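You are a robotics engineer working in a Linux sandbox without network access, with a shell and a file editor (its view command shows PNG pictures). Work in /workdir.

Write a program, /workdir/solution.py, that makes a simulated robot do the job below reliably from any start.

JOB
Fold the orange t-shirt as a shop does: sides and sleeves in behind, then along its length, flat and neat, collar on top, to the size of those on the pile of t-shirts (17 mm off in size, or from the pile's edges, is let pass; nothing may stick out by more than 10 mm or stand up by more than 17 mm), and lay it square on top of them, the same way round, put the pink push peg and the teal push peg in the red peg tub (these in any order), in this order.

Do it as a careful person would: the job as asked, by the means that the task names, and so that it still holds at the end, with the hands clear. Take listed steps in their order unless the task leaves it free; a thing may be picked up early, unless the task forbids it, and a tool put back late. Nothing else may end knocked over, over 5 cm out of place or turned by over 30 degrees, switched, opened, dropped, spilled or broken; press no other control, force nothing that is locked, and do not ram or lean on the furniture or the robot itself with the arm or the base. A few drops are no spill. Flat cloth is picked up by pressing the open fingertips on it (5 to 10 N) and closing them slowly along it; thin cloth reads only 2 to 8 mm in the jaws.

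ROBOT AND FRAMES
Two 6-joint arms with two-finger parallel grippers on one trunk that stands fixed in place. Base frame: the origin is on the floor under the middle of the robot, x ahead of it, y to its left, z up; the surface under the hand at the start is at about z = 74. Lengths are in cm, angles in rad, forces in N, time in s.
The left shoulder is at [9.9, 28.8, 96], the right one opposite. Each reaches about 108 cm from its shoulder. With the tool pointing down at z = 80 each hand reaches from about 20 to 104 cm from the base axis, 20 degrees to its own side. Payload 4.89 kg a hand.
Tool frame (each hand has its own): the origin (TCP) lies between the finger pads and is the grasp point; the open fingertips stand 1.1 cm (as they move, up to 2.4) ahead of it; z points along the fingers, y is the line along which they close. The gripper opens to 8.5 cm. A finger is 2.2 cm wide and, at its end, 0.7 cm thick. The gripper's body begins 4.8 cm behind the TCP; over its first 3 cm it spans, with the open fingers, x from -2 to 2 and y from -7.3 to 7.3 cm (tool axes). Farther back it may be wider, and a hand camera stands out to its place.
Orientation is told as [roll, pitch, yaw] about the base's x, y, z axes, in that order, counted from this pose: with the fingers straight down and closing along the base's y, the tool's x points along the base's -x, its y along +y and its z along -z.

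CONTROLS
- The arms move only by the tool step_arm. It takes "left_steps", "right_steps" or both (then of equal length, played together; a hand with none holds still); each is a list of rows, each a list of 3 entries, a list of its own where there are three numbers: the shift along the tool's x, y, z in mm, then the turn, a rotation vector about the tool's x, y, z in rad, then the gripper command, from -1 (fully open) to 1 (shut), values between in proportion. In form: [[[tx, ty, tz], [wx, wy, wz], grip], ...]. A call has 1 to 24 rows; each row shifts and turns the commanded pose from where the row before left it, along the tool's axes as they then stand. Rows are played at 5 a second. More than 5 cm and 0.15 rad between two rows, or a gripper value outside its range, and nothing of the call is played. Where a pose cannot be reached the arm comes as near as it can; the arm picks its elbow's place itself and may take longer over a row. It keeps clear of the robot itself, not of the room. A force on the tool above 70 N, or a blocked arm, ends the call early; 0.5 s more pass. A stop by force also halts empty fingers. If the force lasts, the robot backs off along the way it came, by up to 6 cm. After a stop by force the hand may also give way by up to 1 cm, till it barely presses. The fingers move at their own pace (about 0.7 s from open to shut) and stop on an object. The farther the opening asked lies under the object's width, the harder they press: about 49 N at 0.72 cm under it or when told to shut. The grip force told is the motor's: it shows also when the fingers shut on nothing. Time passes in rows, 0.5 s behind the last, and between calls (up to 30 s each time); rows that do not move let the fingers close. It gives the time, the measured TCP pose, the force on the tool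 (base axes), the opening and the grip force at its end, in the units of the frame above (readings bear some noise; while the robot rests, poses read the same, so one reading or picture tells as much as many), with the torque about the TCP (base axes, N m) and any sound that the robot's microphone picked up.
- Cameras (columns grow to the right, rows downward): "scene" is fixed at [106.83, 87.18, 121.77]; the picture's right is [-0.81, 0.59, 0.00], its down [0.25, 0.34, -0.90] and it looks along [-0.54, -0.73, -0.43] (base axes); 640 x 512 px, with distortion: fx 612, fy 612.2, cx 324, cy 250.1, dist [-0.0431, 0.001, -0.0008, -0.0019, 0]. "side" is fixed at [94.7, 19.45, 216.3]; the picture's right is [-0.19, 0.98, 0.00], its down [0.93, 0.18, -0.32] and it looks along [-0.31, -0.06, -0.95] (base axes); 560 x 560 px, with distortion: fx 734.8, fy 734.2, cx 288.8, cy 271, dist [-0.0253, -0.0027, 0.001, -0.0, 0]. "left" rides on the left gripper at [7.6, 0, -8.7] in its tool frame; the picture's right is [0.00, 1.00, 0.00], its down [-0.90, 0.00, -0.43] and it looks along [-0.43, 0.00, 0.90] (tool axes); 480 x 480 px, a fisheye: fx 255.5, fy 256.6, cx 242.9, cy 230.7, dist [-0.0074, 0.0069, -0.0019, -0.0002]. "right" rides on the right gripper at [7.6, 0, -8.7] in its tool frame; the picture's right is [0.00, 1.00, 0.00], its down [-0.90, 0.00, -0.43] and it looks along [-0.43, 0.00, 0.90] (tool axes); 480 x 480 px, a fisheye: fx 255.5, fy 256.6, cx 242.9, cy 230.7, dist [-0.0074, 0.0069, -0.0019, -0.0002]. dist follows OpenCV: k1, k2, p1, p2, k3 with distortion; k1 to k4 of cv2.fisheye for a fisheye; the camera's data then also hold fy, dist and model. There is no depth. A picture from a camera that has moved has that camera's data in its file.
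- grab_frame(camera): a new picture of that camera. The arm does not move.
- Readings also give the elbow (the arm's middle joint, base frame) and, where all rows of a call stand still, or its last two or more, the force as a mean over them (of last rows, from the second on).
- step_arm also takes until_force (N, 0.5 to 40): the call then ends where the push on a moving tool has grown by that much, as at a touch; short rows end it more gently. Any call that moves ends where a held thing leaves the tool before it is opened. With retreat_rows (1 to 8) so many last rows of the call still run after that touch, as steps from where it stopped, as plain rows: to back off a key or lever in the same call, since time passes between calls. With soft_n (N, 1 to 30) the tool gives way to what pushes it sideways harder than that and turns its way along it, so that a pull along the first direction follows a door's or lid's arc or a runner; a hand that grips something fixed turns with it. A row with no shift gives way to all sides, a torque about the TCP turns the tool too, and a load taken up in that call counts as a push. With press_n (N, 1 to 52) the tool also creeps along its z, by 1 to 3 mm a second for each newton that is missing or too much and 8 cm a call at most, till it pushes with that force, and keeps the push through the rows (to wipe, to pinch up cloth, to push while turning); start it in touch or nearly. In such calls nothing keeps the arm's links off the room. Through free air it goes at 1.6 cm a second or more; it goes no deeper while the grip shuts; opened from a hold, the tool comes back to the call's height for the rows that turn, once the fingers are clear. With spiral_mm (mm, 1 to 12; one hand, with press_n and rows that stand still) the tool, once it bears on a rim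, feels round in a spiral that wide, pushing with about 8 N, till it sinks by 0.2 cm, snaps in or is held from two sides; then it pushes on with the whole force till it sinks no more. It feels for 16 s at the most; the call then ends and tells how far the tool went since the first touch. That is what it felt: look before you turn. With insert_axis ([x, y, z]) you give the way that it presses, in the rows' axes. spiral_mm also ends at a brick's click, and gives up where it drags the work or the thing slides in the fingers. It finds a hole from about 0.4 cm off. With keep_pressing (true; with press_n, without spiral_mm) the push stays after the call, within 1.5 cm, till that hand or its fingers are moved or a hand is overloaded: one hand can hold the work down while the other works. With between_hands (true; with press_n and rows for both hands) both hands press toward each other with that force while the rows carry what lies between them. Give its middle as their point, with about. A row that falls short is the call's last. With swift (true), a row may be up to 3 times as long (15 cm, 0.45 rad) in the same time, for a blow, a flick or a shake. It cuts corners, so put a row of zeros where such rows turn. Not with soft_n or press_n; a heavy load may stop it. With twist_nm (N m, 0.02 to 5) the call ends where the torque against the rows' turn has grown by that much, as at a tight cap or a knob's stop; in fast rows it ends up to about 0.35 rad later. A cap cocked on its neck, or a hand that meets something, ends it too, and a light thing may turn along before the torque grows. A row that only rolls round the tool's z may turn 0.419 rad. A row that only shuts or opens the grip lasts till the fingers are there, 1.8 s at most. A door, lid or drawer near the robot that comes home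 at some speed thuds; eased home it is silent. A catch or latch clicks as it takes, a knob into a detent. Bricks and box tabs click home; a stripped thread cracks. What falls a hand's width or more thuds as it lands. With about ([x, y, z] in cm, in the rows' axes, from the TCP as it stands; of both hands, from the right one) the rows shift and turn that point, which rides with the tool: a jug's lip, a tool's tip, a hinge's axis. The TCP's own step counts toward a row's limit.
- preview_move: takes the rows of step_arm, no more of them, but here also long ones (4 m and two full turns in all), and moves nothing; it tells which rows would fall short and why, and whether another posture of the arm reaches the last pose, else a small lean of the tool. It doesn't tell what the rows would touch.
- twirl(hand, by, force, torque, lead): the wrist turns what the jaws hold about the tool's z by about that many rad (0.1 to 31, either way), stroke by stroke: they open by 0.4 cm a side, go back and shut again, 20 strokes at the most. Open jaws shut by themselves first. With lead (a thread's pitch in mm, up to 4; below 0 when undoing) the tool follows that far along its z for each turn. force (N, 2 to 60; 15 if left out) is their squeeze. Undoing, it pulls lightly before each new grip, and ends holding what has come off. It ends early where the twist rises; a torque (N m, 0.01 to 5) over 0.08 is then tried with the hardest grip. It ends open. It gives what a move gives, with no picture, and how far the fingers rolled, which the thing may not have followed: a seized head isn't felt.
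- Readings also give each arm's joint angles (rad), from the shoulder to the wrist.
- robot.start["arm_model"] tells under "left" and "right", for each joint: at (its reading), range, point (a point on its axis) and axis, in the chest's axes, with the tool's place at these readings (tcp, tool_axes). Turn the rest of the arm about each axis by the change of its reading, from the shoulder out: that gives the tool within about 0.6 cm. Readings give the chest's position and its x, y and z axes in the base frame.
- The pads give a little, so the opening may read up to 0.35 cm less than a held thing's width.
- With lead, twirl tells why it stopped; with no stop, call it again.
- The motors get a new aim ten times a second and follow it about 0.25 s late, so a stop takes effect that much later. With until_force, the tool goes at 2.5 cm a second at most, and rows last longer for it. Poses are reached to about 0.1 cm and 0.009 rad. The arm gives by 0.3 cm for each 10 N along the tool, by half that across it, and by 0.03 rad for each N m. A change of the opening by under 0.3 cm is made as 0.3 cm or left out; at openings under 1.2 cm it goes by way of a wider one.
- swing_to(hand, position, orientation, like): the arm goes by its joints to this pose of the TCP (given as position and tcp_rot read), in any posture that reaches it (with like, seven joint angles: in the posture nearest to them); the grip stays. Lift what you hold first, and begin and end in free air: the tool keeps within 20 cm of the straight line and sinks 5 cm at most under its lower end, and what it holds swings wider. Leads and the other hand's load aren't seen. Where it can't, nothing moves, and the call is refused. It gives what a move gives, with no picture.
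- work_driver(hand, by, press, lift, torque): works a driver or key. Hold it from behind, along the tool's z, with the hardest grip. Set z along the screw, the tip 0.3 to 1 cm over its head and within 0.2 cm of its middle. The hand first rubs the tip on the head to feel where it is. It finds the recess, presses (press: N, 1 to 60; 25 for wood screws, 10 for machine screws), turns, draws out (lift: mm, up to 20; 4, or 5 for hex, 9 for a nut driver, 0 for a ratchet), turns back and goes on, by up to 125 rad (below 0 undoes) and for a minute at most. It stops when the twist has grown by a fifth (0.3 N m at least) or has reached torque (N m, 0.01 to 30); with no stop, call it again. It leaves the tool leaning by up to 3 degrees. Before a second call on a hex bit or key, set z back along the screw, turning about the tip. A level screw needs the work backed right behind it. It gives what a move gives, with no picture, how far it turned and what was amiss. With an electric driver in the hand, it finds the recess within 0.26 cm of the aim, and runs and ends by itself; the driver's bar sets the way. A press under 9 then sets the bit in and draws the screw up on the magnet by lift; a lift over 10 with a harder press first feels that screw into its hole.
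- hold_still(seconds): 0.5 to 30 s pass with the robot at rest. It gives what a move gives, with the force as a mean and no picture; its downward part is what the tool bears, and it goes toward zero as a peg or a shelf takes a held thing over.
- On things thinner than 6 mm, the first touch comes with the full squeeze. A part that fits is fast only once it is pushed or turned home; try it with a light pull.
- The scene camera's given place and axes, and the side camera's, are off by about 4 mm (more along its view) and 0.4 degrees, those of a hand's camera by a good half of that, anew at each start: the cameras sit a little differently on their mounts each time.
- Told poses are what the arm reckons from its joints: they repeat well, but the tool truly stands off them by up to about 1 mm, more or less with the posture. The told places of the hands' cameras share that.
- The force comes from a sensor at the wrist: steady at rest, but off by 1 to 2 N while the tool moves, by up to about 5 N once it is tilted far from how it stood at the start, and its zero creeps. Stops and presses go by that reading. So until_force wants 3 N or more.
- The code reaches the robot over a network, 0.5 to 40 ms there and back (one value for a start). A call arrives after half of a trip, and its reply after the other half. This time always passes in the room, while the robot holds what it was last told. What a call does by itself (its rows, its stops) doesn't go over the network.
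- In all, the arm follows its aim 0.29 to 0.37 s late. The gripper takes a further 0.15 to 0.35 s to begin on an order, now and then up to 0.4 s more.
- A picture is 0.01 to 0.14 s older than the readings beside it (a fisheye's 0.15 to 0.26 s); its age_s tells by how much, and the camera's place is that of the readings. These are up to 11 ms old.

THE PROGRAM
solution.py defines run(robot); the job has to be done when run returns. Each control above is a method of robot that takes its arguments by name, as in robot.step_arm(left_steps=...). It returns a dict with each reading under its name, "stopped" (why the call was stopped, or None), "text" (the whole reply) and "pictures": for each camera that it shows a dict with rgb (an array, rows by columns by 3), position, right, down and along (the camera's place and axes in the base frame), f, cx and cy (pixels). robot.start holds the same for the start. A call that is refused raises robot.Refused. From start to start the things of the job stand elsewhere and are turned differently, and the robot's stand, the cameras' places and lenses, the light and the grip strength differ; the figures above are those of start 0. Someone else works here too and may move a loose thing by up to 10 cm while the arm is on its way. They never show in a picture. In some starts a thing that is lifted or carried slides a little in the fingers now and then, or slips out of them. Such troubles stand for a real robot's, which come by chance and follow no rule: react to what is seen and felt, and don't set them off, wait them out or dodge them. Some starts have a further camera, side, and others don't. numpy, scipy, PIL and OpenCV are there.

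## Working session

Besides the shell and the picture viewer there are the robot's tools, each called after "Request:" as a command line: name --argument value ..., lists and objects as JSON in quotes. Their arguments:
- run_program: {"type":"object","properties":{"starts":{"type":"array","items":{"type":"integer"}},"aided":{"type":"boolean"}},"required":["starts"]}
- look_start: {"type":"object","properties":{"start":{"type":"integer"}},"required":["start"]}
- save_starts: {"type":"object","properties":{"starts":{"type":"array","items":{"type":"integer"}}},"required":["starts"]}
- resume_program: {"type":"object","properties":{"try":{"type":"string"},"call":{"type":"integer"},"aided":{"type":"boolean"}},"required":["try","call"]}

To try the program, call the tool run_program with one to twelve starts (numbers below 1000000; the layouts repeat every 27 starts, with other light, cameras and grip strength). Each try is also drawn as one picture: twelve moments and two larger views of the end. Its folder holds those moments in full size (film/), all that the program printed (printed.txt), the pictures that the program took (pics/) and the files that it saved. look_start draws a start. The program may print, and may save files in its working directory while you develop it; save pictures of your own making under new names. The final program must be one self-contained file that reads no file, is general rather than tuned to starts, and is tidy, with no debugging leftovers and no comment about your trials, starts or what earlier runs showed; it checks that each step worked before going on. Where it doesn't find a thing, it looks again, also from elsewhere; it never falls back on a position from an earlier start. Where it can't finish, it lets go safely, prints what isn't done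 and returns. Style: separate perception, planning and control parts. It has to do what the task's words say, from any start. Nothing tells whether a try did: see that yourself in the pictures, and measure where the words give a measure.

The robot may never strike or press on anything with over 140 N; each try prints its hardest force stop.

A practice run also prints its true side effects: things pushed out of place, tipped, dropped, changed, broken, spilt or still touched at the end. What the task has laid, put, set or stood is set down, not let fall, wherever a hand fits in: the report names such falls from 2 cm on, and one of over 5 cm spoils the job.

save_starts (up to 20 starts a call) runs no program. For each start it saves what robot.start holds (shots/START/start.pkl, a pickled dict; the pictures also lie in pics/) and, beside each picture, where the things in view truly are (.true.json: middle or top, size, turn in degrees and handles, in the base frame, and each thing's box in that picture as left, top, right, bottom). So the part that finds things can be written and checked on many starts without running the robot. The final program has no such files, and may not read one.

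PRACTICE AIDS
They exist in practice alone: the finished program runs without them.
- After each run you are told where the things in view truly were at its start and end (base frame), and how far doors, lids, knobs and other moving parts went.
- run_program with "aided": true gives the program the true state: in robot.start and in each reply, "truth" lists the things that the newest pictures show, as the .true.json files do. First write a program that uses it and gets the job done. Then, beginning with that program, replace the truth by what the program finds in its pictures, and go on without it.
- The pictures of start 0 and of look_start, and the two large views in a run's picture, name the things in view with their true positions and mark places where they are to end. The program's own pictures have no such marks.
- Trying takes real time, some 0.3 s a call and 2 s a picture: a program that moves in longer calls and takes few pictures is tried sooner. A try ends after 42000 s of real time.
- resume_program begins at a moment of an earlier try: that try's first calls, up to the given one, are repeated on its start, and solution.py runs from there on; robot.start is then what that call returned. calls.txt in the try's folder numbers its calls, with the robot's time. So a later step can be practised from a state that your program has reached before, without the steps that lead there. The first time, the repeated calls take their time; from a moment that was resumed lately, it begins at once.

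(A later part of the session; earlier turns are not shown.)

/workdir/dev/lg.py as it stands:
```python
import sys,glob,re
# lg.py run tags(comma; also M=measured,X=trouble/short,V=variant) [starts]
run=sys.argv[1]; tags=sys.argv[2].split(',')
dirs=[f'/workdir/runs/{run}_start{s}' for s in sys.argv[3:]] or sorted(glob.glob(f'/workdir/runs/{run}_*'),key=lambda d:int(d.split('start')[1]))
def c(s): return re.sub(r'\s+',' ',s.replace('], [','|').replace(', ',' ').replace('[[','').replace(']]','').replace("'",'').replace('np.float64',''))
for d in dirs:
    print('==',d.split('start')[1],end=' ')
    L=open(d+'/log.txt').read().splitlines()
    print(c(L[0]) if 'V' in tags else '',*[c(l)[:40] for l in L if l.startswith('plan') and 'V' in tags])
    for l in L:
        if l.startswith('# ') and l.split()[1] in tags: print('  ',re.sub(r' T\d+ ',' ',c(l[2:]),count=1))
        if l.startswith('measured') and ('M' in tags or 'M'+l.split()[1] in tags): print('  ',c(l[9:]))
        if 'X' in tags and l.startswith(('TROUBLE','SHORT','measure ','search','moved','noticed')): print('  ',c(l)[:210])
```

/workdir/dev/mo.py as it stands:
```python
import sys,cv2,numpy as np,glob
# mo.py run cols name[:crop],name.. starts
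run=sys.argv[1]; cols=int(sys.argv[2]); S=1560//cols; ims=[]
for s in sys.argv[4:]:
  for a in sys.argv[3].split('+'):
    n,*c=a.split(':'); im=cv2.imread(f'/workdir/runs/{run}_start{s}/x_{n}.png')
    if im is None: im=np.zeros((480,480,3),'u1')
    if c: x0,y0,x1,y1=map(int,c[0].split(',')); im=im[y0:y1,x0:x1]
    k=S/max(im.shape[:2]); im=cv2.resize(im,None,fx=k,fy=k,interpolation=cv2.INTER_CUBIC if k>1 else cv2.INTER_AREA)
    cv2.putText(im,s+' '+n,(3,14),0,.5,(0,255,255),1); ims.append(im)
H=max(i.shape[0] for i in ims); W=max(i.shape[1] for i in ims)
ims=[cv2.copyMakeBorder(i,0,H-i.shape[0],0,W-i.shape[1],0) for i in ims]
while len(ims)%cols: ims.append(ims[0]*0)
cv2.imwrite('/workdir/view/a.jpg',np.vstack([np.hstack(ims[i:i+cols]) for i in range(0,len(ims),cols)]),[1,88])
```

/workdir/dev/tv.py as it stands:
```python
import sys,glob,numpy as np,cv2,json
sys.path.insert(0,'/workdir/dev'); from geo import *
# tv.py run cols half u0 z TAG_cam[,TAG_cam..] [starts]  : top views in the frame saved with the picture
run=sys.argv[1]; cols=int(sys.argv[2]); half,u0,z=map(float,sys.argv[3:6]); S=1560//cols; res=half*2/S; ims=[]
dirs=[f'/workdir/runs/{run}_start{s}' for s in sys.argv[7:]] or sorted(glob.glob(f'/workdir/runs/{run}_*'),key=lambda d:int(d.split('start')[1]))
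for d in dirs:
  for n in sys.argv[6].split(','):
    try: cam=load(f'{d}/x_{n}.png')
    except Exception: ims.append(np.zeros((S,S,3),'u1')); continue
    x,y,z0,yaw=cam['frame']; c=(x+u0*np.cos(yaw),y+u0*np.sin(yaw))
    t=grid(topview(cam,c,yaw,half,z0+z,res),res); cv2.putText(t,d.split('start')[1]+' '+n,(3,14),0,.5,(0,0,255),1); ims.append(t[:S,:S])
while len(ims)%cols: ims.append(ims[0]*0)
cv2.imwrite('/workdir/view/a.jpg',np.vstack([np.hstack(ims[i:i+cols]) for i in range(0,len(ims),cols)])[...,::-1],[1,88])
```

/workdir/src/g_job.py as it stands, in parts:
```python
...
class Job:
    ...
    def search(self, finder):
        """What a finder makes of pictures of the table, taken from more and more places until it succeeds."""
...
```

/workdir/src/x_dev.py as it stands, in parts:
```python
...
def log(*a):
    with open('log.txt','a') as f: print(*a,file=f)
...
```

Request:
run_program --starts '[29,34,33,48,27,38,39,30,36,49,28,44]' --aided true

```text
start 29: the program ran to its end; ended at 289 s after 208 calls; force stops 0; side effects: none; picture: runs/019_start29/film.png
truly, at the start (base frame, cm): orange t-shirt middle [68.9, -13.9, 74.2], its own corners (two of the hem, then the upper outer ends) [[44.7, 1.1, 74.2], [47.0, -32.1, 74.2], [82.1, -38.2, 74.3], [78.6, 12.1, 74.3]], the middle of its top edge [89.1, -12.4, 74.2], 100% lying open; pink push peg middle [53.2, 23.7, 74.8], turned -131.0 degrees; red peg tub top [73.1, 31.5, 74.4], turned -103.0 degrees; teal push peg middle [51.4, -42.7, 74.8], turned 15.0 degrees; red peg tub middle [73.1, 31.5, 76.5], turned -103.0 degrees; folded blue t-shirt middle [74.0, -50.4, 79.2], turned -116.0 degrees; folded yellow t-shirt middle [74.5, -49.8, 77.1], turned -115.0 degrees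; folded green t-shirt middle [73.7, -50.1, 75.0], turned -118.0 degrees
truly, at the end (base frame, cm): orange t-shirt middle [72.9, -50.2, 81.4], its own corners (two of the hem, then the upper outer ends) [[81.9, -51.7, 81.1], [78.6, -58.2, 81.3], [77.9, -46.9, 81.2], [74.5, -56.8, 82.8]], the middle of its top edge [83.1, -54.7, 80.7], 27% lying open; pink push peg middle [71.4, 32.0, 75.2], turned -102.0 degrees; red peg tub top [73.1, 31.5, 74.4], turned -103.0 degrees; teal push peg middle [75.2, 31.3, 75.2], turned 77.0 degrees; folded blue t-shirt middle [73.6, -50.3, 79.2], turned -110.0 degrees; folded yellow t-shirt middle [74.1, -50.1, 77.1], turned -109.0 degrees; folded green t-shirt middle [73.6, -50.0, 75.0], turned -112.0 degrees; red peg tub middle [73.1, 31.5, 76.5], turned -103.0 degrees

start 34: the program ran to its end; ended at 250 s after 189 calls; force stops 0; side effects: none; picture: runs/019_start34/film.png
truly, at the start (base frame, cm): orange t-shirt middle [72.5, -3.7, 74.2], its own corners (two of the hem, then the upper outer ends) [[46.7, 8.5, 74.2], [52.7, -24.3, 74.2], [88.3, -26.5, 74.3], [79.2, 23.2, 74.3]], the middle of its top edge [92.5, 0.0, 74.2], 100% lying open; pink push peg middle [50.5, 42.0, 74.8], turned 116.0 degrees; red peg tub top [56.1, 25.1, 74.4], turned -108.0 degrees; teal push peg middle [48.3, -32.7, 74.8], turned 98.0 degrees; red peg tub middle [56.1, 25.1, 76.5], turned -108.0 degrees; folded blue t-shirt middle [72.8, -46.8, 79.2], turned -70.0 degrees; folded yellow t-shirt middle [73.1, -46.4, 77.1], turned -69.0 degrees; folded green t-shirt middle [72.8, -46.9, 75.0], turned -71.0 degrees
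truly, at the end (base frame, cm): orange t-shirt middle [71.0, -45.8, 81.4], its own corners (two of the hem, then the upper outer ends) [[78.1, -39.6, 81.7], [79.7, -46.1, 81.1], [71.3, -41.1, 82.0], [75.9, -49.6, 81.7]], the middle of its top edge [81.8, -42.6, 80.7], 27% lying open; pink push peg middle [54.7, 26.0, 75.2], turned 72.0 degrees; red peg tub top [56.1, 25.1, 74.4], turned -108.0 degrees; teal push peg middle [58.2, 24.6, 75.2], turned 72.0 degrees; folded blue t-shirt middle [71.8, -45.9, 79.2], turned -71.0 degrees; folded yellow t-shirt middle [72.2, -45.4, 77.1], turned -69.0 degrees; folded green t-shirt middle [71.9, -45.7, 75.0], turned -72.0 degrees; red peg tub middle [56.1, 25.1, 76.5], turned -108.0 degrees

start 33: the program ran to its end; ended at 279 s after 208 calls; force stops 0; side effects: none; picture: runs/019_start33/film.png
truly, at the start (base frame, cm): orange t-shirt middle [69.7, -11.9, 74.2], its own corners (two of the hem, then the upper outer ends) [[43.3, -1.0, 74.2], [51.0, -33.4, 74.2], [86.7, -33.8, 74.3], [75.1, 15.3, 74.3]], the middle of its top edge [89.4, -7.2, 74.2], 100% lying open; pink push peg middle [53.4, 38.1, 74.8], turned 81.0 degrees; red peg tub top [76.2, 30.2, 74.4], turned -112.0 degrees; teal push peg middle [47.3, -52.0, 74.8], turned -133.0 degrees; folded blue t-shirt middle [66.5, -48.8, 79.2], turned -80.0 degrees; folded yellow t-shirt middle [67.1, -47.7, 77.1], turned -79.0 degrees; folded green t-shirt middle [66.7, -48.4, 75.0], turned -81.0 degrees; red peg tub middle [76.2, 30.2, 76.5], turned -112.0 degrees
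truly, at the end (base frame, cm): orange t-shirt middle [64.3, -49.2, 81.4], its own corners (two of the hem, then the upper outer ends) [[73.3, -45.4, 81.9], [73.1, -50.5, 81.5], [64.2, -44.6, 81.6], [67.5, -54.4, 81.7]], the middle of its top edge [75.4, -48.5, 80.7], 27% lying open; pink push peg middle [74.7, 31.1, 75.2], turned 68.0 degrees; red peg tub top [76.2, 30.2, 74.4], turned -112.0 degrees; teal push peg middle [78.2, 29.7, 75.2], turned -112.0 degrees; folded blue t-shirt middle [65.4, -48.6, 79.2], turned -81.0 degrees; folded yellow t-shirt middle [65.9, -47.5, 77.1], turned -80.0 degrees; folded green t-shirt middle [65.6, -48.0, 75.0], turned -82.0 degrees; red peg tub middle [76.2, 30.2, 76.5], turned -112.0 degrees

start 48: the program ran to its end; ended at 340 s after 231 calls; force stops 0; side effects: none; picture: runs/019_start48/film.png
truly, at the start (base frame, cm): orange t-shirt middle [67.2, 2.4, 74.2], its own corners (two of the hem, then the upper outer ends) [[42.0, 15.7, 74.2], [46.5, -17.3, 74.2], [82.0, -21.1, 74.3], [75.2, 28.9, 74.3]], the middle of its top edge [87.3, 5.1, 74.2], 100% lying open; pink push peg middle [48.4, 26.7, 74.8], turned 62.0 degrees; red peg tub top [63.1, 36.4, 74.4], turned -87.0 degrees; teal push peg middle [56.0, -22.7, 74.8], turned -6.0 degrees; red peg tub middle [63.1, 36.4, 76.5], turned -87.0 degrees; folded blue t-shirt middle [70.5, -43.4, 79.2], turned -110.0 degrees
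truly, at the end (base frame, cm): orange t-shirt middle [69.2, -42.6, 81.4], its own corners (two of the hem, then the upper outer ends) [[79.0, -42.0, 81.3], [77.9, -46.4, 81.3], [71.5, -39.4, 81.6], [71.2, -48.3, 82.1]], the middle of its top edge [80.0, -44.8, 81.0], 26% lying open; pink push peg middle [64.8, 36.1, 75.2], turned -87.0 degrees; red peg tub top [63.1, 36.4, 74.4], turned -87.0 degrees; teal push peg middle [61.0, 36.2, 75.2], turned -87.0 degrees; folded blue t-shirt middle [69.9, -42.6, 79.2], turned -102.0 degrees; folded yellow t-shirt middle [70.4, -42.9, 77.1], turned -101.0 degrees; red peg tub middle [63.1, 36.4, 76.5], turned -87.0 degrees; folded green t-shirt middle [69.5, -42.8, 75.0], turned -102.0 degrees

start 27: the program ran to its end; ended at 250 s after 184 calls; force stops 0; side effects: none; picture: runs/019_start27/film.png
truly, at the start (base frame, cm): orange t-shirt middle [72.7, 5.3, 74.2], its own corners (two of the hem, then the upper outer ends) [[47.7, 19.0, 74.2], [51.7, -14.0, 74.2], [87.1, -18.4, 74.3], [81.1, 31.7, 74.3]], the middle of its top edge [92.8, 7.7, 74.2], 100% lying open; pink push peg middle [55.0, 38.9, 74.8], turned 28.0 degrees; red peg tub top [71.6, 47.3, 74.4], turned -126.0 degrees; teal push peg middle [51.9, -24.8, 74.8], turned -50.0 degrees; red peg tub middle [71.6, 47.3, 76.5], turned -126.0 degrees; folded blue t-shirt middle [73.6, -40.4, 79.2], turned -60.0 degrees; folded yellow t-shirt middle [73.7, -40.1, 77.1], turned -58.0 degrees; folded green t-shirt middle [73.6, -40.9, 75.0], turned -61.0 degrees
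truly, at the end (base frame, cm): orange t-shirt middle [73.1, -40.5, 81.4], its own corners (two of the hem, then the upper outer ends) [[78.9, -33.6, 81.2], [80.7, -36.0, 81.6], [73.4, -33.4, 81.9], [76.9, -44.1, 81.1]], the middle of its top edge [82.1, -35.5, 80.5], 27% lying open; pink push peg middle [70.0, 48.7, 75.2], turned 54.0 degrees; red peg tub top [71.6, 47.3, 74.4], turned -126.0 degrees; teal push peg middle [73.5, 47.0, 75.2], turned 54.0 degrees; red peg tub middle [71.6, 47.3, 76.5], turned -126.0 degrees; folded blue t-shirt middle [73.6, -40.3, 79.2], turned -60.0 degrees; folded yellow t-shirt middle [73.7, -40.1, 77.1], turned -58.0 degrees; folded green t-shirt middle [73.6, -40.9, 75.0], turned -61.0 degrees

start 38: the program ran to its end; ended at 288 s after 201 calls; force stops 0; side effects: none; picture: runs/019_start38/film.png
truly, at the start (base frame, cm): orange t-shirt middle [76.3, -11.5, 74.2], its own corners (two of the hem, then the upper outer ends) [[50.7, 1.0, 74.2], [56.3, -31.8, 74.2], [91.9, -34.4, 74.3], [83.3, 15.3, 74.3]], the middle of its top edge [96.3, -8.0, 74.2], 100% lying open; pink push peg middle [53.2, 35.6, 74.8], turned -13.0 degrees; red peg tub top [60.6, 16.3, 74.4], turned -61.0 degrees; teal push peg middle [52.1, -46.3, 74.8], turned 50.0 degrees; red peg tub middle [60.6, 16.3, 76.5], turned -61.0 degrees; folded blue t-shirt middle [71.8, -52.3, 79.2], turned -95.0 degrees; folded yellow t-shirt middle [72.4, -52.2, 77.1], turned -94.0 degrees; folded green t-shirt middle [71.8, -53.0, 75.0], turned -97.0 degrees
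truly, at the end (base frame, cm): orange t-shirt middle [70.4, -51.8, 81.4], its own corners (two of the hem, then the upper outer ends) [[80.0, -52.0, 81.0], [77.8, -57.1, 81.0], [71.2, -47.7, 81.7], [73.4, -58.4, 82.3]], the middle of its top edge [81.1, -53.7, 80.5], 26% lying open; pink push peg middle [62.4, 17.1, 75.2], turned -62.0 degrees; red peg tub top [60.6, 16.3, 74.4], turned -61.0 degrees; teal push peg middle [59.0, 15.4, 75.2], turned -61.0 degrees; folded blue t-shirt middle [71.0, -51.8, 79.2], turned -96.0 degrees; folded yellow t-shirt middle [71.6, -51.7, 77.1], turned -95.0 degrees; folded green t-shirt middle [71.2, -51.9, 75.0], turned -96.0 degrees

start 39: the program ran to its end; ended at 302 s after 211 calls; force stops 0; side effects: none; picture: runs/019_start39/film.png
truly, at the start (base frame, cm): orange t-shirt middle [72.5, 11.5, 74.2], its own corners (two of the hem, then the upper outer ends) [[48.1, 26.3, 74.2], [50.8, -6.9, 74.2], [86.0, -12.7, 74.3], [81.9, 37.6, 74.3]], the middle of its top edge [92.7, 13.2, 74.2], 100% lying open; pink push peg middle [60.1, 59.8, 74.8], turned -98.0 degrees; red peg tub top [57.1, 38.7, 74.4], turned -108.0 degrees; teal push peg middle [56.9, -21.2, 74.8], turned 24.0 degrees; red peg tub middle [57.1, 38.7, 76.5], turned -108.0 degrees; folded blue t-shirt middle [83.9, -28.7, 79.2], turned -81.0 degrees; folded yellow t-shirt middle [84.5, -27.6, 77.1], turned -80.0 degrees; folded green t-shirt middle [84.1, -28.3, 75.0], turned -82.0 degrees
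truly, at the end (base frame, cm): orange t-shirt middle [82.0, -28.8, 81.3], its own corners (two of the hem, then the upper outer ends) [[90.9, -26.6, 81.5], [91.5, -30.5, 81.1], [84.0, -23.9, 81.4], [84.4, -34.6, 82.0]], the middle of its top edge [92.9, -28.3, 80.6], 26% lying open; pink push peg middle [54.9, 39.0, 75.2], turned -108.0 degrees; red peg tub top [57.1, 38.7, 74.4], turned -108.0 degrees; teal push peg middle [58.5, 37.9, 75.2], turned 71.0 degrees; red peg tub middle [57.1, 38.7, 76.5], turned -108.0 degrees

start 30: the program ran to its end; ended at 350 s after 244 calls; force stops 0; side effects: none; picture: runs/019_start30/film.png
truly, at the start (base frame, cm): orange t-shirt middle [78.6, 5.1, 74.2], its own corners (two of the hem, then the upper outer ends) [[53.6, 18.8, 74.2], [57.6, -14.3, 74.2], [93.1, -18.6, 74.3], [86.9, 31.5, 74.3]], the middle of its top edge [98.7, 7.5, 74.2], 100% lying open; pink push peg middle [62.1, 38.3, 74.8], turned -58.0 degrees; red peg tub top [78.5, 46.5, 74.4], turned -97.0 degrees; teal push peg middle [57.7, -23.1, 74.8], turned 60.0 degrees; folded blue t-shirt middle [78.6, -32.0, 79.2], turned -109.0 degrees; folded yellow t-shirt middle [79.1, -31.9, 77.1], turned -108.0 degrees; folded green t-shirt middle [78.4, -32.1, 75.0], turned -111.0 degrees; red peg tub middle [78.5, 46.5, 76.5], turned -97.0 degrees
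truly, at the end (base frame, cm): orange t-shirt middle [77.5, -31.3, 81.4], its own corners (two of the hem, then the upper outer ends) [[87.4, -30.5, 80.8], [86.7, -35.1, 81.5], [79.9, -26.3, 81.1], [79.3, -37.7, 81.7]], the middle of its top edge [88.4, -34.9, 81.4], 26% lying open; pink push peg middle [77.0, 46.9, 75.2], turned 84.0 degrees; red peg tub top [78.5, 46.5, 74.4], turned -97.0 degrees; teal push peg middle [80.8, 46.3, 75.2], turned 84.0 degrees; red peg tub middle [78.5, 46.5, 76.5], turned -97.0 degrees; folded blue t-shirt middle [78.8, -31.0, 79.2], turned -101.0 degrees; folded yellow t-shirt middle [79.3, -31.4, 77.1], turned -100.0 degrees

start 36: the program ran to its end; ended at 255 s after 183 calls; force stops 0; side effects: none; picture: runs/019_start36/film.png
truly, at the start (base frame, cm): orange t-shirt middle [81.4, -0.5, 74.2], its own corners (two of the hem, then the upper outer ends) [[55.9, 12.3, 74.2], [61.1, -20.6, 74.2], [96.7, -23.6, 74.3], [88.8, 26.2, 74.3]], the middle of its top edge [101.4, 2.6, 74.2], 100% lying open; pink push peg middle [62.9, 41.9, 74.8], turned 11.0 degrees; red peg tub top [78.0, 37.9, 74.4], turned -97.0 degrees; teal push peg middle [67.1, -23.3, 74.8], turned 24.0 degrees; red peg tub middle [78.0, 37.9, 76.5], turned -97.0 degrees; folded blue t-shirt middle [78.4, -46.8, 79.2], turned -82.0 degrees; folded yellow t-shirt middle [79.0, -45.8, 77.1], turned -81.0 degrees
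truly, at the end (base frame, cm): orange t-shirt middle [79.5, -45.8, 81.7], its own corners (two of the hem, then the upper outer ends) [[85.3, -44.2, 80.5], [84.4, -52.3, 81.4], [79.8, -42.0, 82.2], [83.1, -51.2, 82.0]], the middle of its top edge [89.1, -46.7, 76.9], 22% lying open; pink push peg middle [62.9, 41.9, 74.8], turned 11.0 degrees; red peg tub top [78.0, 37.9, 74.4], turned -97.0 degrees; teal push peg middle [68.0, 18.0, 74.8], turned 0.0 degrees; folded blue t-shirt middle [76.4, -46.6, 79.2], turned -85.0 degrees; folded yellow t-shirt middle [77.1, -45.6, 77.1], turned -84.0 degrees; folded green t-shirt middle [76.8, -45.8, 75.0], turned -86.0 degrees; red peg tub middle [78.0, 37.9, 76.5], turned -97.0 degrees
Stopped because an edge of the shirt is not where it should be. Not done: folding the shirt onto the pile; putting the pink peg in the tub; putting the teal peg in the tub.

start 49: the program ran to its end; ended at 355 s after 236 calls; force stops 0; side effects: none; picture: runs/019_start49/film.png
truly, at the start (base frame, cm): orange t-shirt middle [80.3, -1.9, 74.2], its own corners (two of the hem, then the upper outer ends) [[56.7, 14.0, 74.2], [57.7, -19.3, 74.2], [92.6, -26.8, 74.3], [91.0, 23.7, 74.3]], the middle of its top edge [100.6, -1.3, 74.2], 100% lying open; pink push peg middle [58.0, 30.6, 74.8], turned 125.0 degrees; red peg tub top [78.8, 42.9, 74.4], turned -61.0 degrees; teal push peg middle [59.4, -43.2, 74.8], turned -57.0 degrees; red peg tub middle [78.8, 42.9, 76.5], turned -61.0 degrees
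truly, at the end (base frame, cm): orange t-shirt middle [80.1, -38.5, 81.5], its own corners (two of the hem, then the upper outer ends) [[88.9, -34.5, 81.1], [88.4, -37.4, 81.5], [82.7, -31.9, 82.2], [83.1, -43.0, 81.4]], the middle of its top edge [90.4, -34.4, 80.6], 25% lying open; pink push peg middle [80.7, 43.8, 75.2], turned 119.0 degrees; red peg tub top [78.8, 42.9, 74.4], turned -61.0 degrees; teal push peg middle [77.4, 41.8, 75.2], turned -61.0 degrees; red peg tub middle [78.8, 42.9, 76.5], turned -61.0 degrees; folded blue t-shirt middle [80.9, -38.7, 79.2], turned -71.0 degrees; folded yellow t-shirt middle [81.3, -38.1, 77.1], turned -70.0 degrees; folded green t-shirt middle [80.9, -38.2, 75.0], turned -73.0 degrees

start 28: the program ran to its end; ended at 284 s after 207 calls; force stops 0; side effects: none; picture: runs/019_start28/film.png
truly, at the start (base frame, cm): orange t-shirt middle [82.5, -3.8, 74.2], its own corners (two of the hem, then the upper outer ends) [[57.1, 9.2, 74.2], [62.1, -23.7, 74.2], [97.6, -27.1, 74.3], [90.1, 22.8, 74.3]], the middle of its top edge [102.6, -0.8, 74.2], 100% lying open; pink push peg middle [60.3, 28.2, 74.8], turned -85.0 degrees; red peg tub top [74.8, 27.7, 74.4], turned -103.0 degrees; teal push peg middle [63.2, -50.1, 74.8], turned 142.0 degrees; folded blue t-shirt middle [83.4, -40.8, 79.2], turned -98.0 degrees; folded yellow t-shirt middle [84.0, -40.9, 77.1], turned -97.0 degrees; folded green t-shirt middle [83.3, -41.7, 75.0], turned -100.0 degrees; red peg tub middle [74.8, 27.7, 76.5], turned -103.0 degrees
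truly, at the end (base frame, cm): orange t-shirt middle [80.8, -40.4, 81.4], its own corners (two of the hem, then the upper outer ends) [[90.3, -39.9, 81.0], [89.2, -41.9, 81.3], [83.7, -35.6, 81.5], [83.1, -46.0, 81.6]], the middle of its top edge [91.8, -43.5, 80.4], 25% lying open; pink push peg middle [73.2, 27.9, 75.2], turned 77.0 degrees; red peg tub top [74.8, 27.7, 74.4], turned -103.0 degrees; teal push peg middle [76.8, 26.8, 75.2], turned -103.0 degrees; folded blue t-shirt middle [82.0, -40.5, 79.2], turned -96.0 degrees; folded yellow t-shirt middle [82.5, -40.4, 77.1], turned -95.0 degrees; folded green t-shirt middle [82.2, -40.6, 75.0], turned -97.0 degrees

start 44: the program ran to its end; ended at 340 s after 231 calls; force stops 0; side effects: none; picture: runs/019_start44/film.png
truly, at the start (base frame, cm): orange t-shirt middle [83.6, 10.1, 74.2], its own corners (two of the hem, then the upper outer ends) [[58.6, 23.8, 74.2], [62.7, -9.3, 74.2], [98.1, -13.6, 74.3], [91.9, 36.5, 74.3]], the middle of its top edge [103.7, 12.5, 74.2], 100% lying open; pink push peg middle [66.5, 52.4, 74.8], turned -91.0 degrees; red peg tub top [77.3, 46.5, 74.4], turned -94.0 degrees; teal push peg middle [66.5, -18.8, 74.8], turned 10.0 degrees; folded blue t-shirt middle [73.8, -36.4, 79.2], turned -92.0 degrees; folded yellow t-shirt middle [74.4, -36.0, 77.1], turned -91.0 degrees; folded green t-shirt middle [73.8, -36.8, 75.0], turned -94.0 degrees; red peg tub middle [77.3, 46.5, 76.5], turned -94.0 degrees
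truly, at the end (base frame, cm): orange t-shirt middle [72.1, -35.8, 81.4], its own corners (two of the hem, then the upper outer ends) [[80.3, -33.2, 80.9], [79.2, -37.8, 81.1], [73.4, -31.8, 81.7], [75.2, -42.0, 81.8]], the middle of its top edge [83.4, -36.1, 80.6], 27% lying open; pink push peg middle [75.1, 46.4, 75.2], turned -94.0 degrees; red peg tub top [76.7, 46.5, 74.4], turned -94.0 degrees; teal push peg middle [78.9, 46.2, 75.2], turned 87.0 degrees; folded blue t-shirt middle [73.3, -35.5, 79.2], turned -91.0 degrees; red peg tub middle [76.7, 46.5, 76.5], turned -94.0 degrees; folded yellow t-shirt middle [74.0, -35.0, 77.1], turned -90.0 degrees; folded green t-shirt middle [73.3, -35.6, 75.0], turned -92.0 degrees
```

```bash
cd /workdir; python3 dev/lg.py 019 V,X,M | cut -c1-200
```

```text
== 27 {} plan right -1 [83.71 2.63 74. ] edge 45.
   A4 [ 0.08 -0.29] -1.2 hem 15.0 cuff [ 29.66 -23.03] 147 None
   B4 [-0.16 -0.09] -2.3 w [17.12 17.54 17.97 18.82] skew -0.07 None
   C4 [19.8 -0.98] -0.6 w [18.06 18.07 18.08 18.1 ] skew 0.53 (edge (45.74) -0.009)
   T1 0 [0.79 0.68]
   T2 1.1094005584140803
   T4 [ 0.38 -0.25] -0.7 len [21.12 20.57] w [18.57 18.3 18.03] pile (array([-0.22 -0.26]) (-1.0))
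   N1 [ 0.71 -0.32] -2.2 len [20.75 20.62] w [18.68 18.19 17.69] pile (array([-0.22 -0.26]) (-1.0))
   S1 [ 0.45 -0.08] -2.0 len [20.89 20.83] w [18.97 18.53 18.1 ] pile (array([-0.17 -0.17]) (-1.0))
== 28 {} plan left 1 [94.02 -4.38 74. ] edge 56.0
   A4 [-0.07 0.07] 0.1 hem 16.3 cuff [29.44 23.47] 33 None
   B4 [-0.34 -0.36] 1.1 w [17. 17.24 17.48 17.96] skew 0.08 None
   C4 [19.4 0.14] -1.1 w [17.69 17.57 17.46 17.22] skew -0.12 (edge (56.0) -0.001)
   T1 0 [0.62 0.47]
   T2 0.9513185339254171
   T4 [ 0.01 -0.03] 2.1 len [21.88 21.56] w [18.68 17.55 16.42] pile (array([-0.2 -0.15]) (-1.0))
   N1 [ 0.07 -0.09] 1.4 len [22.01 21.38] w [18.14 17.64 17.14] pile (array([-0.2 -0.15]) (-1.0))
== 29 {} plan left 1 [78.89 2.25 74. ] edge 40.88
   A4 [0.67 0.53] 0.5 hem 16.3 cuff [29.83 22.68] 32 None
   B4 [0.43 0.89] 0.4 w [17.96 18.1 18.25 18.53] skew 0.28 None
   C4 [19.91 1.3 ] -0.5 w [18.54 18.13 17.72 16.91] skew -0.37 (edge (41.14) 0.001)
   T1 0 [0.81 0.78]
   T2 1.1164616987429734
   T4 [-0.73 0.15] -0.6 len [19.91 20.59] w [18.94 18.14 17.33] pile (array([0.35 0.28]) (-0.7))
   N1 [0.26 0.19] -0.1 len [22.17 22.4 ] w [18.84 18.19 17.54] pile (array([0.35 0.28]) (-0.7))
== 30 {} plan left 1 [88.94 2.17 74. ] edge 50.94
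   A4 [-0.29 0.45] -0.5 hem 16.4 cuff [29.53 23.29] 36 None
   B4 [-0.58 0.51] -0.3 w [18.2 18.17 18.14 18.08] skew -0.28 None
   C4 [19.38 0.29] -1.8 w [18.2 17.5 16.8 15.39] skew -0.29 (edge (51.21) 0.0)
   T1 0 [0.78 0.81]
   T2 1.326801688251885
   T4 [-0.15 -0.48] 4.9 len [21.87 22.17] w [18.71 17.9 17.08] pile (array([-0.03 0.14]) (-0.4))
   N1 [-0.25 -0.49] 4.4 len [22.05 21.56] w [18.53 17.94 17.35] pile (array([-0.03 0.14]) (-0.4))
   SHORT 0.6 3 [clock: 207.0 "left joints allow a turn about the tools z of: [1.571 -4.363]" "right joints allow a turn about the tools z of: [4.363 -1.571]" stopped in row 3 (right hand): the held th
   S1 [-0.03 -0.39] 2.8 len [22.06 21.45] w [18.19 17.92 17.65] pile (array([-0.03 0.14]) (-0.4))
   SHORT 0.5 3 [clock: 223.7 "left joints allow a turn about the tools z of: [1.745 -4.363]" "right joints allow a turn about the tools z of: [4.363 -1.571]" stopped in row 3 (right hand): the held th
   S2 [-0.03 -0.3 ] 1.6 len [22. 21.3] w [18. 17.85 17.7 ] pile (array([-0.03 0.14]) (-1.4))
== 33 {} plan left 1 [78.88 2.47 74. ] edge 40.88
   A4 [-0.19 0.11] -0.1 hem 16.3 cuff [29.43 23.5 ] 34 None
   B4 [-0.35 -0.18] 1.0 w [18.26 18.38 18.5 18.75] skew -0.04 None
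   C4 [19.58 0. ] 0.0 w [19.36 18.83 18.31 17.25] skew -0.26 (edge (41.12) 0.002)
   T1 0 [0.64 0.85]
   T2 0.5921403031962307
   T4 [-0.23 -0.2 ] -2.7 len [20.35 21.65] w [18.91 18.16 17.41] pile (array([0.07 0.1 ]) (-1.0))
   N1 [-0.01 -0.25] -2.5 len [22.31 21.93] w [18.98 18.36 17.73] pile (array([0.04 0.01]) (-1.0))
== 34 {} plan left 1 [78.75 1.03 74. ] edge 40.74
   A4 [ 0.13 -0.17] 1.4 hem 16.6 cuff [29.71 22.93] 34 None
   B4 [ 0.07 -0.12] 1.7 w [18.53 18.57 18.61 18.69] skew -0.03 None
   C4 [19.94 1.13] -0.7 w [18.32 17.95 17.58 16.84] skew -0.20 (edge (41.01) 0.0)
   T1 0 [0.72 0.75]
   T2 1.4239638971221074
   T4 [-0.74 0.33] -0.4 len [19.74 20.2 ] w [18.96 18.44 17.93] pile (array([0.04 0.03]) (-1.7))
   N1 [0.19 0.37] -0.1 len [22.45 22.31] w [18.37 18.45 18.53] pile (array([ 0.13 -0.02]) (-1.7))
== 36 {} plan left 1 [88.67 0.24 74. ] edge 50.67
   A4 [0.15 0.32] 0.7 hem 15.4 cuff [29.6 23.14] 35 None
   B4 [-0.21 0.49] 0.5 w [18.19 18.23 18.28 18.37] skew -0.52 None
   C4 [19.38 1.04] -1.8 w [18.83 18.61 18.39 17.95] skew -0.25 (edge (50.64) -0.002)
   T1 0 [0.84 0.64]
   T2 1.436558368919424
   T4 [-0.38 0.21] -2.6 len [22.4 21.73] w [19.75 18.58 17.41] pile (array([0.17 0.15]) (-0.5))
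   TROUBLE an edge of the shirt is not where it should be
== 38 {} plan right 1 [84.16 -6.59 74. ] edge 46.
   A4 [-0.04 0.99] -0.5 hem 14.9 cuff [29.6 23.16] 34 None
   B4 [-0.21 0.54] 1.0 w [17.1 17.54 17.99 18.88] skew -0.25 None
   C4 [19.3 1.11] -0.0 w [18.19 18.09 17.99 17.79] skew 0.01 (edge (46.16) 0.006)
   T1 0 [0.76 0.65]
   T2 0.460497124999637
   T4 [ 0.62 -0.04] -0.7 len [22.72 20.94] w [18.35 17.96 17.57] pile (array([-0.22 0.16]) (-0.4))
   N1 [ 0.43 -0.05] -0.8 len [22.49 21.02] w [18.18 17.99 17.8 ] pile (array([-0.22 0.16]) (-0.4))
== 39 {} plan left 1 [83.54 5.19 74. ] edge 45.55
   A4 [-0.15 0.06] 1.1 hem 16.6 cuff [29.63 23.08] 32 None
   B4 [-0.11 0.04] 1.8 w [18.36 18.46 18.56 18.76] skew 0.03 None
   C4 [20.01 0.73] 0.2 w [18.98 18.58 18.17 17.36] skew -0.19 (edge (45.56) -0.001)
   T1 0 [0.8 0.71]
   T2 1.016905168547873
   T4 [ 0.29 -0. ] -2.6 len [21.81 21.54] w [19.45 18.25 17.05] pile (array([-0.05 0.08]) (0.2))
   N1 [-0.07 -0.24] -3.6 len [21.57 21.66] w [19.24 18.42 17.6 ] pile (array([-0.05 0.08]) (0.2))
   SHORT 0.6 3 [clock: 213.4 "left joints allow a turn about the tools z of: [2.269 -3.84]" "right joints allow a turn about the tools z of: [4.887 -1.047]" stopped in row 3 (left hand): the held thin
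   S1 [ 0.15 -0.05] -2.0 len [21.92 21.72] w [19.3 18.49 17.68] pile (array([-0.05 0.08]) (0.2))
== 44 {} plan left 1 [93.91 2.52 74. ] edge 55.91
   A4 [0.47 0.29] 0.7 hem 15.9 cuff [29.77 22.8 ] 33 None
   B4 [-0.32 1.15] 0.2 w [18.36 18.38 18.4 18.44] skew 0.20 None
   C4 [19.3 1.38] -2.0 w [19.58 18.85 18.11 16.63] skew -0.28 (edge (56.15) 0.0)
   T1 0 [0.7 0.7]
   T2 0.8731537998553538
   T4 [-0.03 0.35] 2.2 len [21.57 21.82] w [19.33 18.5 17.66] pile (array([ 0.24 -0.16]) (-0.8))
   N1 [0.73 0.22] 2.9 len [21.49 21.33] w [19.57 18.77 17.96] pile (array([ 0.24 -0.16]) (-0.8))
   S1 [ 0.3 -0.02] 1.4 len [21.01 20.7 ] w [19.7 18.97 18.23] pile (array([ 0.24 -0.16]) (-0.8))
== 48 {} plan left 1 [78.68 3.67 74. ] edge 40.69
   A4 [0.49 0.34] 0.4 hem 16.3 cuff [29.52 23.31] 34 None
   B4 [ 0.38 -0.04] 1.6 w [17.83 18.06 18.29 18.75] skew -0.08 None
   C4 [20.91 0.84] 0.1 w [18.48 18.24 18. 17.52] skew -0.40 (edge (40.63) -0.0)
   T1 0 [0.71 0.69]
   T2 1.1226563812610504
   T4 [1.55 0.54] -6.1 len [20.03 20.66] w [18.43 18.08 17.73] pile (array([-0.08 0.06]) (-0.9))
   N1 [1.38 0.66] -6.2 len [21.52 21.19] w [18.66 18.42 18.18] pile (array([-0.08 0.06]) (-0.9))
   SHORT 0.6 3 [clock: 235.4 "left joints allow a turn about the tools z of: [1.92 -4.014]" "right joints allow a turn about the tools z of: [4.712 -1.222]" stopped in row 3 (right hand): the held thi
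   S1 [0.47 0.24] -3.2 len [21.03 21.26] w [18.47 18.07 17.68] pile (array([-0.08 0.06]) (-0.9))
   S2 [ 0.14 -0.04] -0.4 len [21.09 21.36] w [18.25 17.95 17.64] pile (array([-0.05 -0.04]) (-0.9))
   noticed teal peg [ 63.68 -14.89 74. ]
   noticed teal peg [ 63.47 -15.24 74. ]
== 49 {} plan right -1 [88.96 0.23 74. ] edge 50.
   A4 [-0.11 -0.01] -0.7 hem 16.1 cuff [ 29.53 -23.29] 145 None
   B4 [-0.33 0.01] -1.1 w [17.25 17.41 17.58 17.9 ] skew 0.19 None
   noticed pile [ 78.08 -30.44 74. ]
   C4 [19.44 -0.37] -1.3 w [17.49 17.48 17.47 17.44] skew 0.19 (edge (51.09) -0.003)
   T1 0 [0.77 0.55]
   T2 0.8209147364356941
   T4 [-0.26 0.08] -4.3 len [21.25 21.34] w [18.44 18.13 17.82] pile (array([ 0.1 -0.01]) (-0.9))
   N1 [ 0.87 -0.11] -8.7 len [21.33 20.88] w [18.23 18.13 18.02] pile (array([ 0.1 -0.01]) (-0.9))
   S1 [0.66 0.01] -4.6 len [21.47 20.66] w [17.95 18.01 18.08] pile (array([ 0.1 -0.01]) (-0.9))
   S2 [0.28 0.13] -2.6 len [21.04 20.82] w [17.99 18.11 18.24] pile (array([ 0.1 -0.01]) (-0.9))
```

```bash
cd /workdir; python3 - <<'EOF'
import glob,os,re
for d in sorted(glob.glob('runs/019_*'),key=lambda d:int(d.split('start')[1])):
    L=[l for l in open(d+'/log.txt') if re.match(r'# (T4|N\d|S\d) ',l)]
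    seen={}
    for l in L: seen[l.split()[1]]=re.search(r'top (\S+)',l).group(1)
    print(d[-7:],seen, re.search(r' T(\d+) ',L[-1]).group(1) if L else '')
EOF
```

```text
start27 {'T4': '3.6', 'N1': '4.4', 'S1': '3.6'} 7074
start28 {'T4': '3.6', 'N1': '3.0'} 6445
start29 {'T4': '7.5', 'N1': '3.3'} 6991
start30 {'T4': '3.5', 'N1': '3.0', 'S1': '2.9', 'S2': '3.0'} 6804
start33 {'T4': '5.5', 'N1': '3.6'} 6427
start34 {'T4': '6.7', 'N1': '3.8'} 6462
start36 {'T4': '3.5', 'N1': '7.3'} 6853
start38 {'T4': '3.3', 'N1': '3.0'} 6523
start39 {'T4': '3.4', 'N1': '3.1', 'S1': '3.2'} 7015
start44 {'T4': '3.9', 'N1': '4.6', 'S1': '3.6'} 7188
start48 {'T4': '4.2', 'N1': '3.4', 'S1': '3.1', 'S2': '3.1'} 7362
start49 {'T4': '4.9', 'N1': '3.6', 'S1': '3.5', 'S2': '3.4'} 7427
```

```bash
cd /workdir; python3 dev/tv.py 019 6 15 0 1.5 T4_right,N1_right; cp view/a.jpg view/b.jpg; python3 dev/mo.py 019 4 T4_right+N1_right+T4_scene+T3_scene 36 44 27
```

```text
(no output)
```

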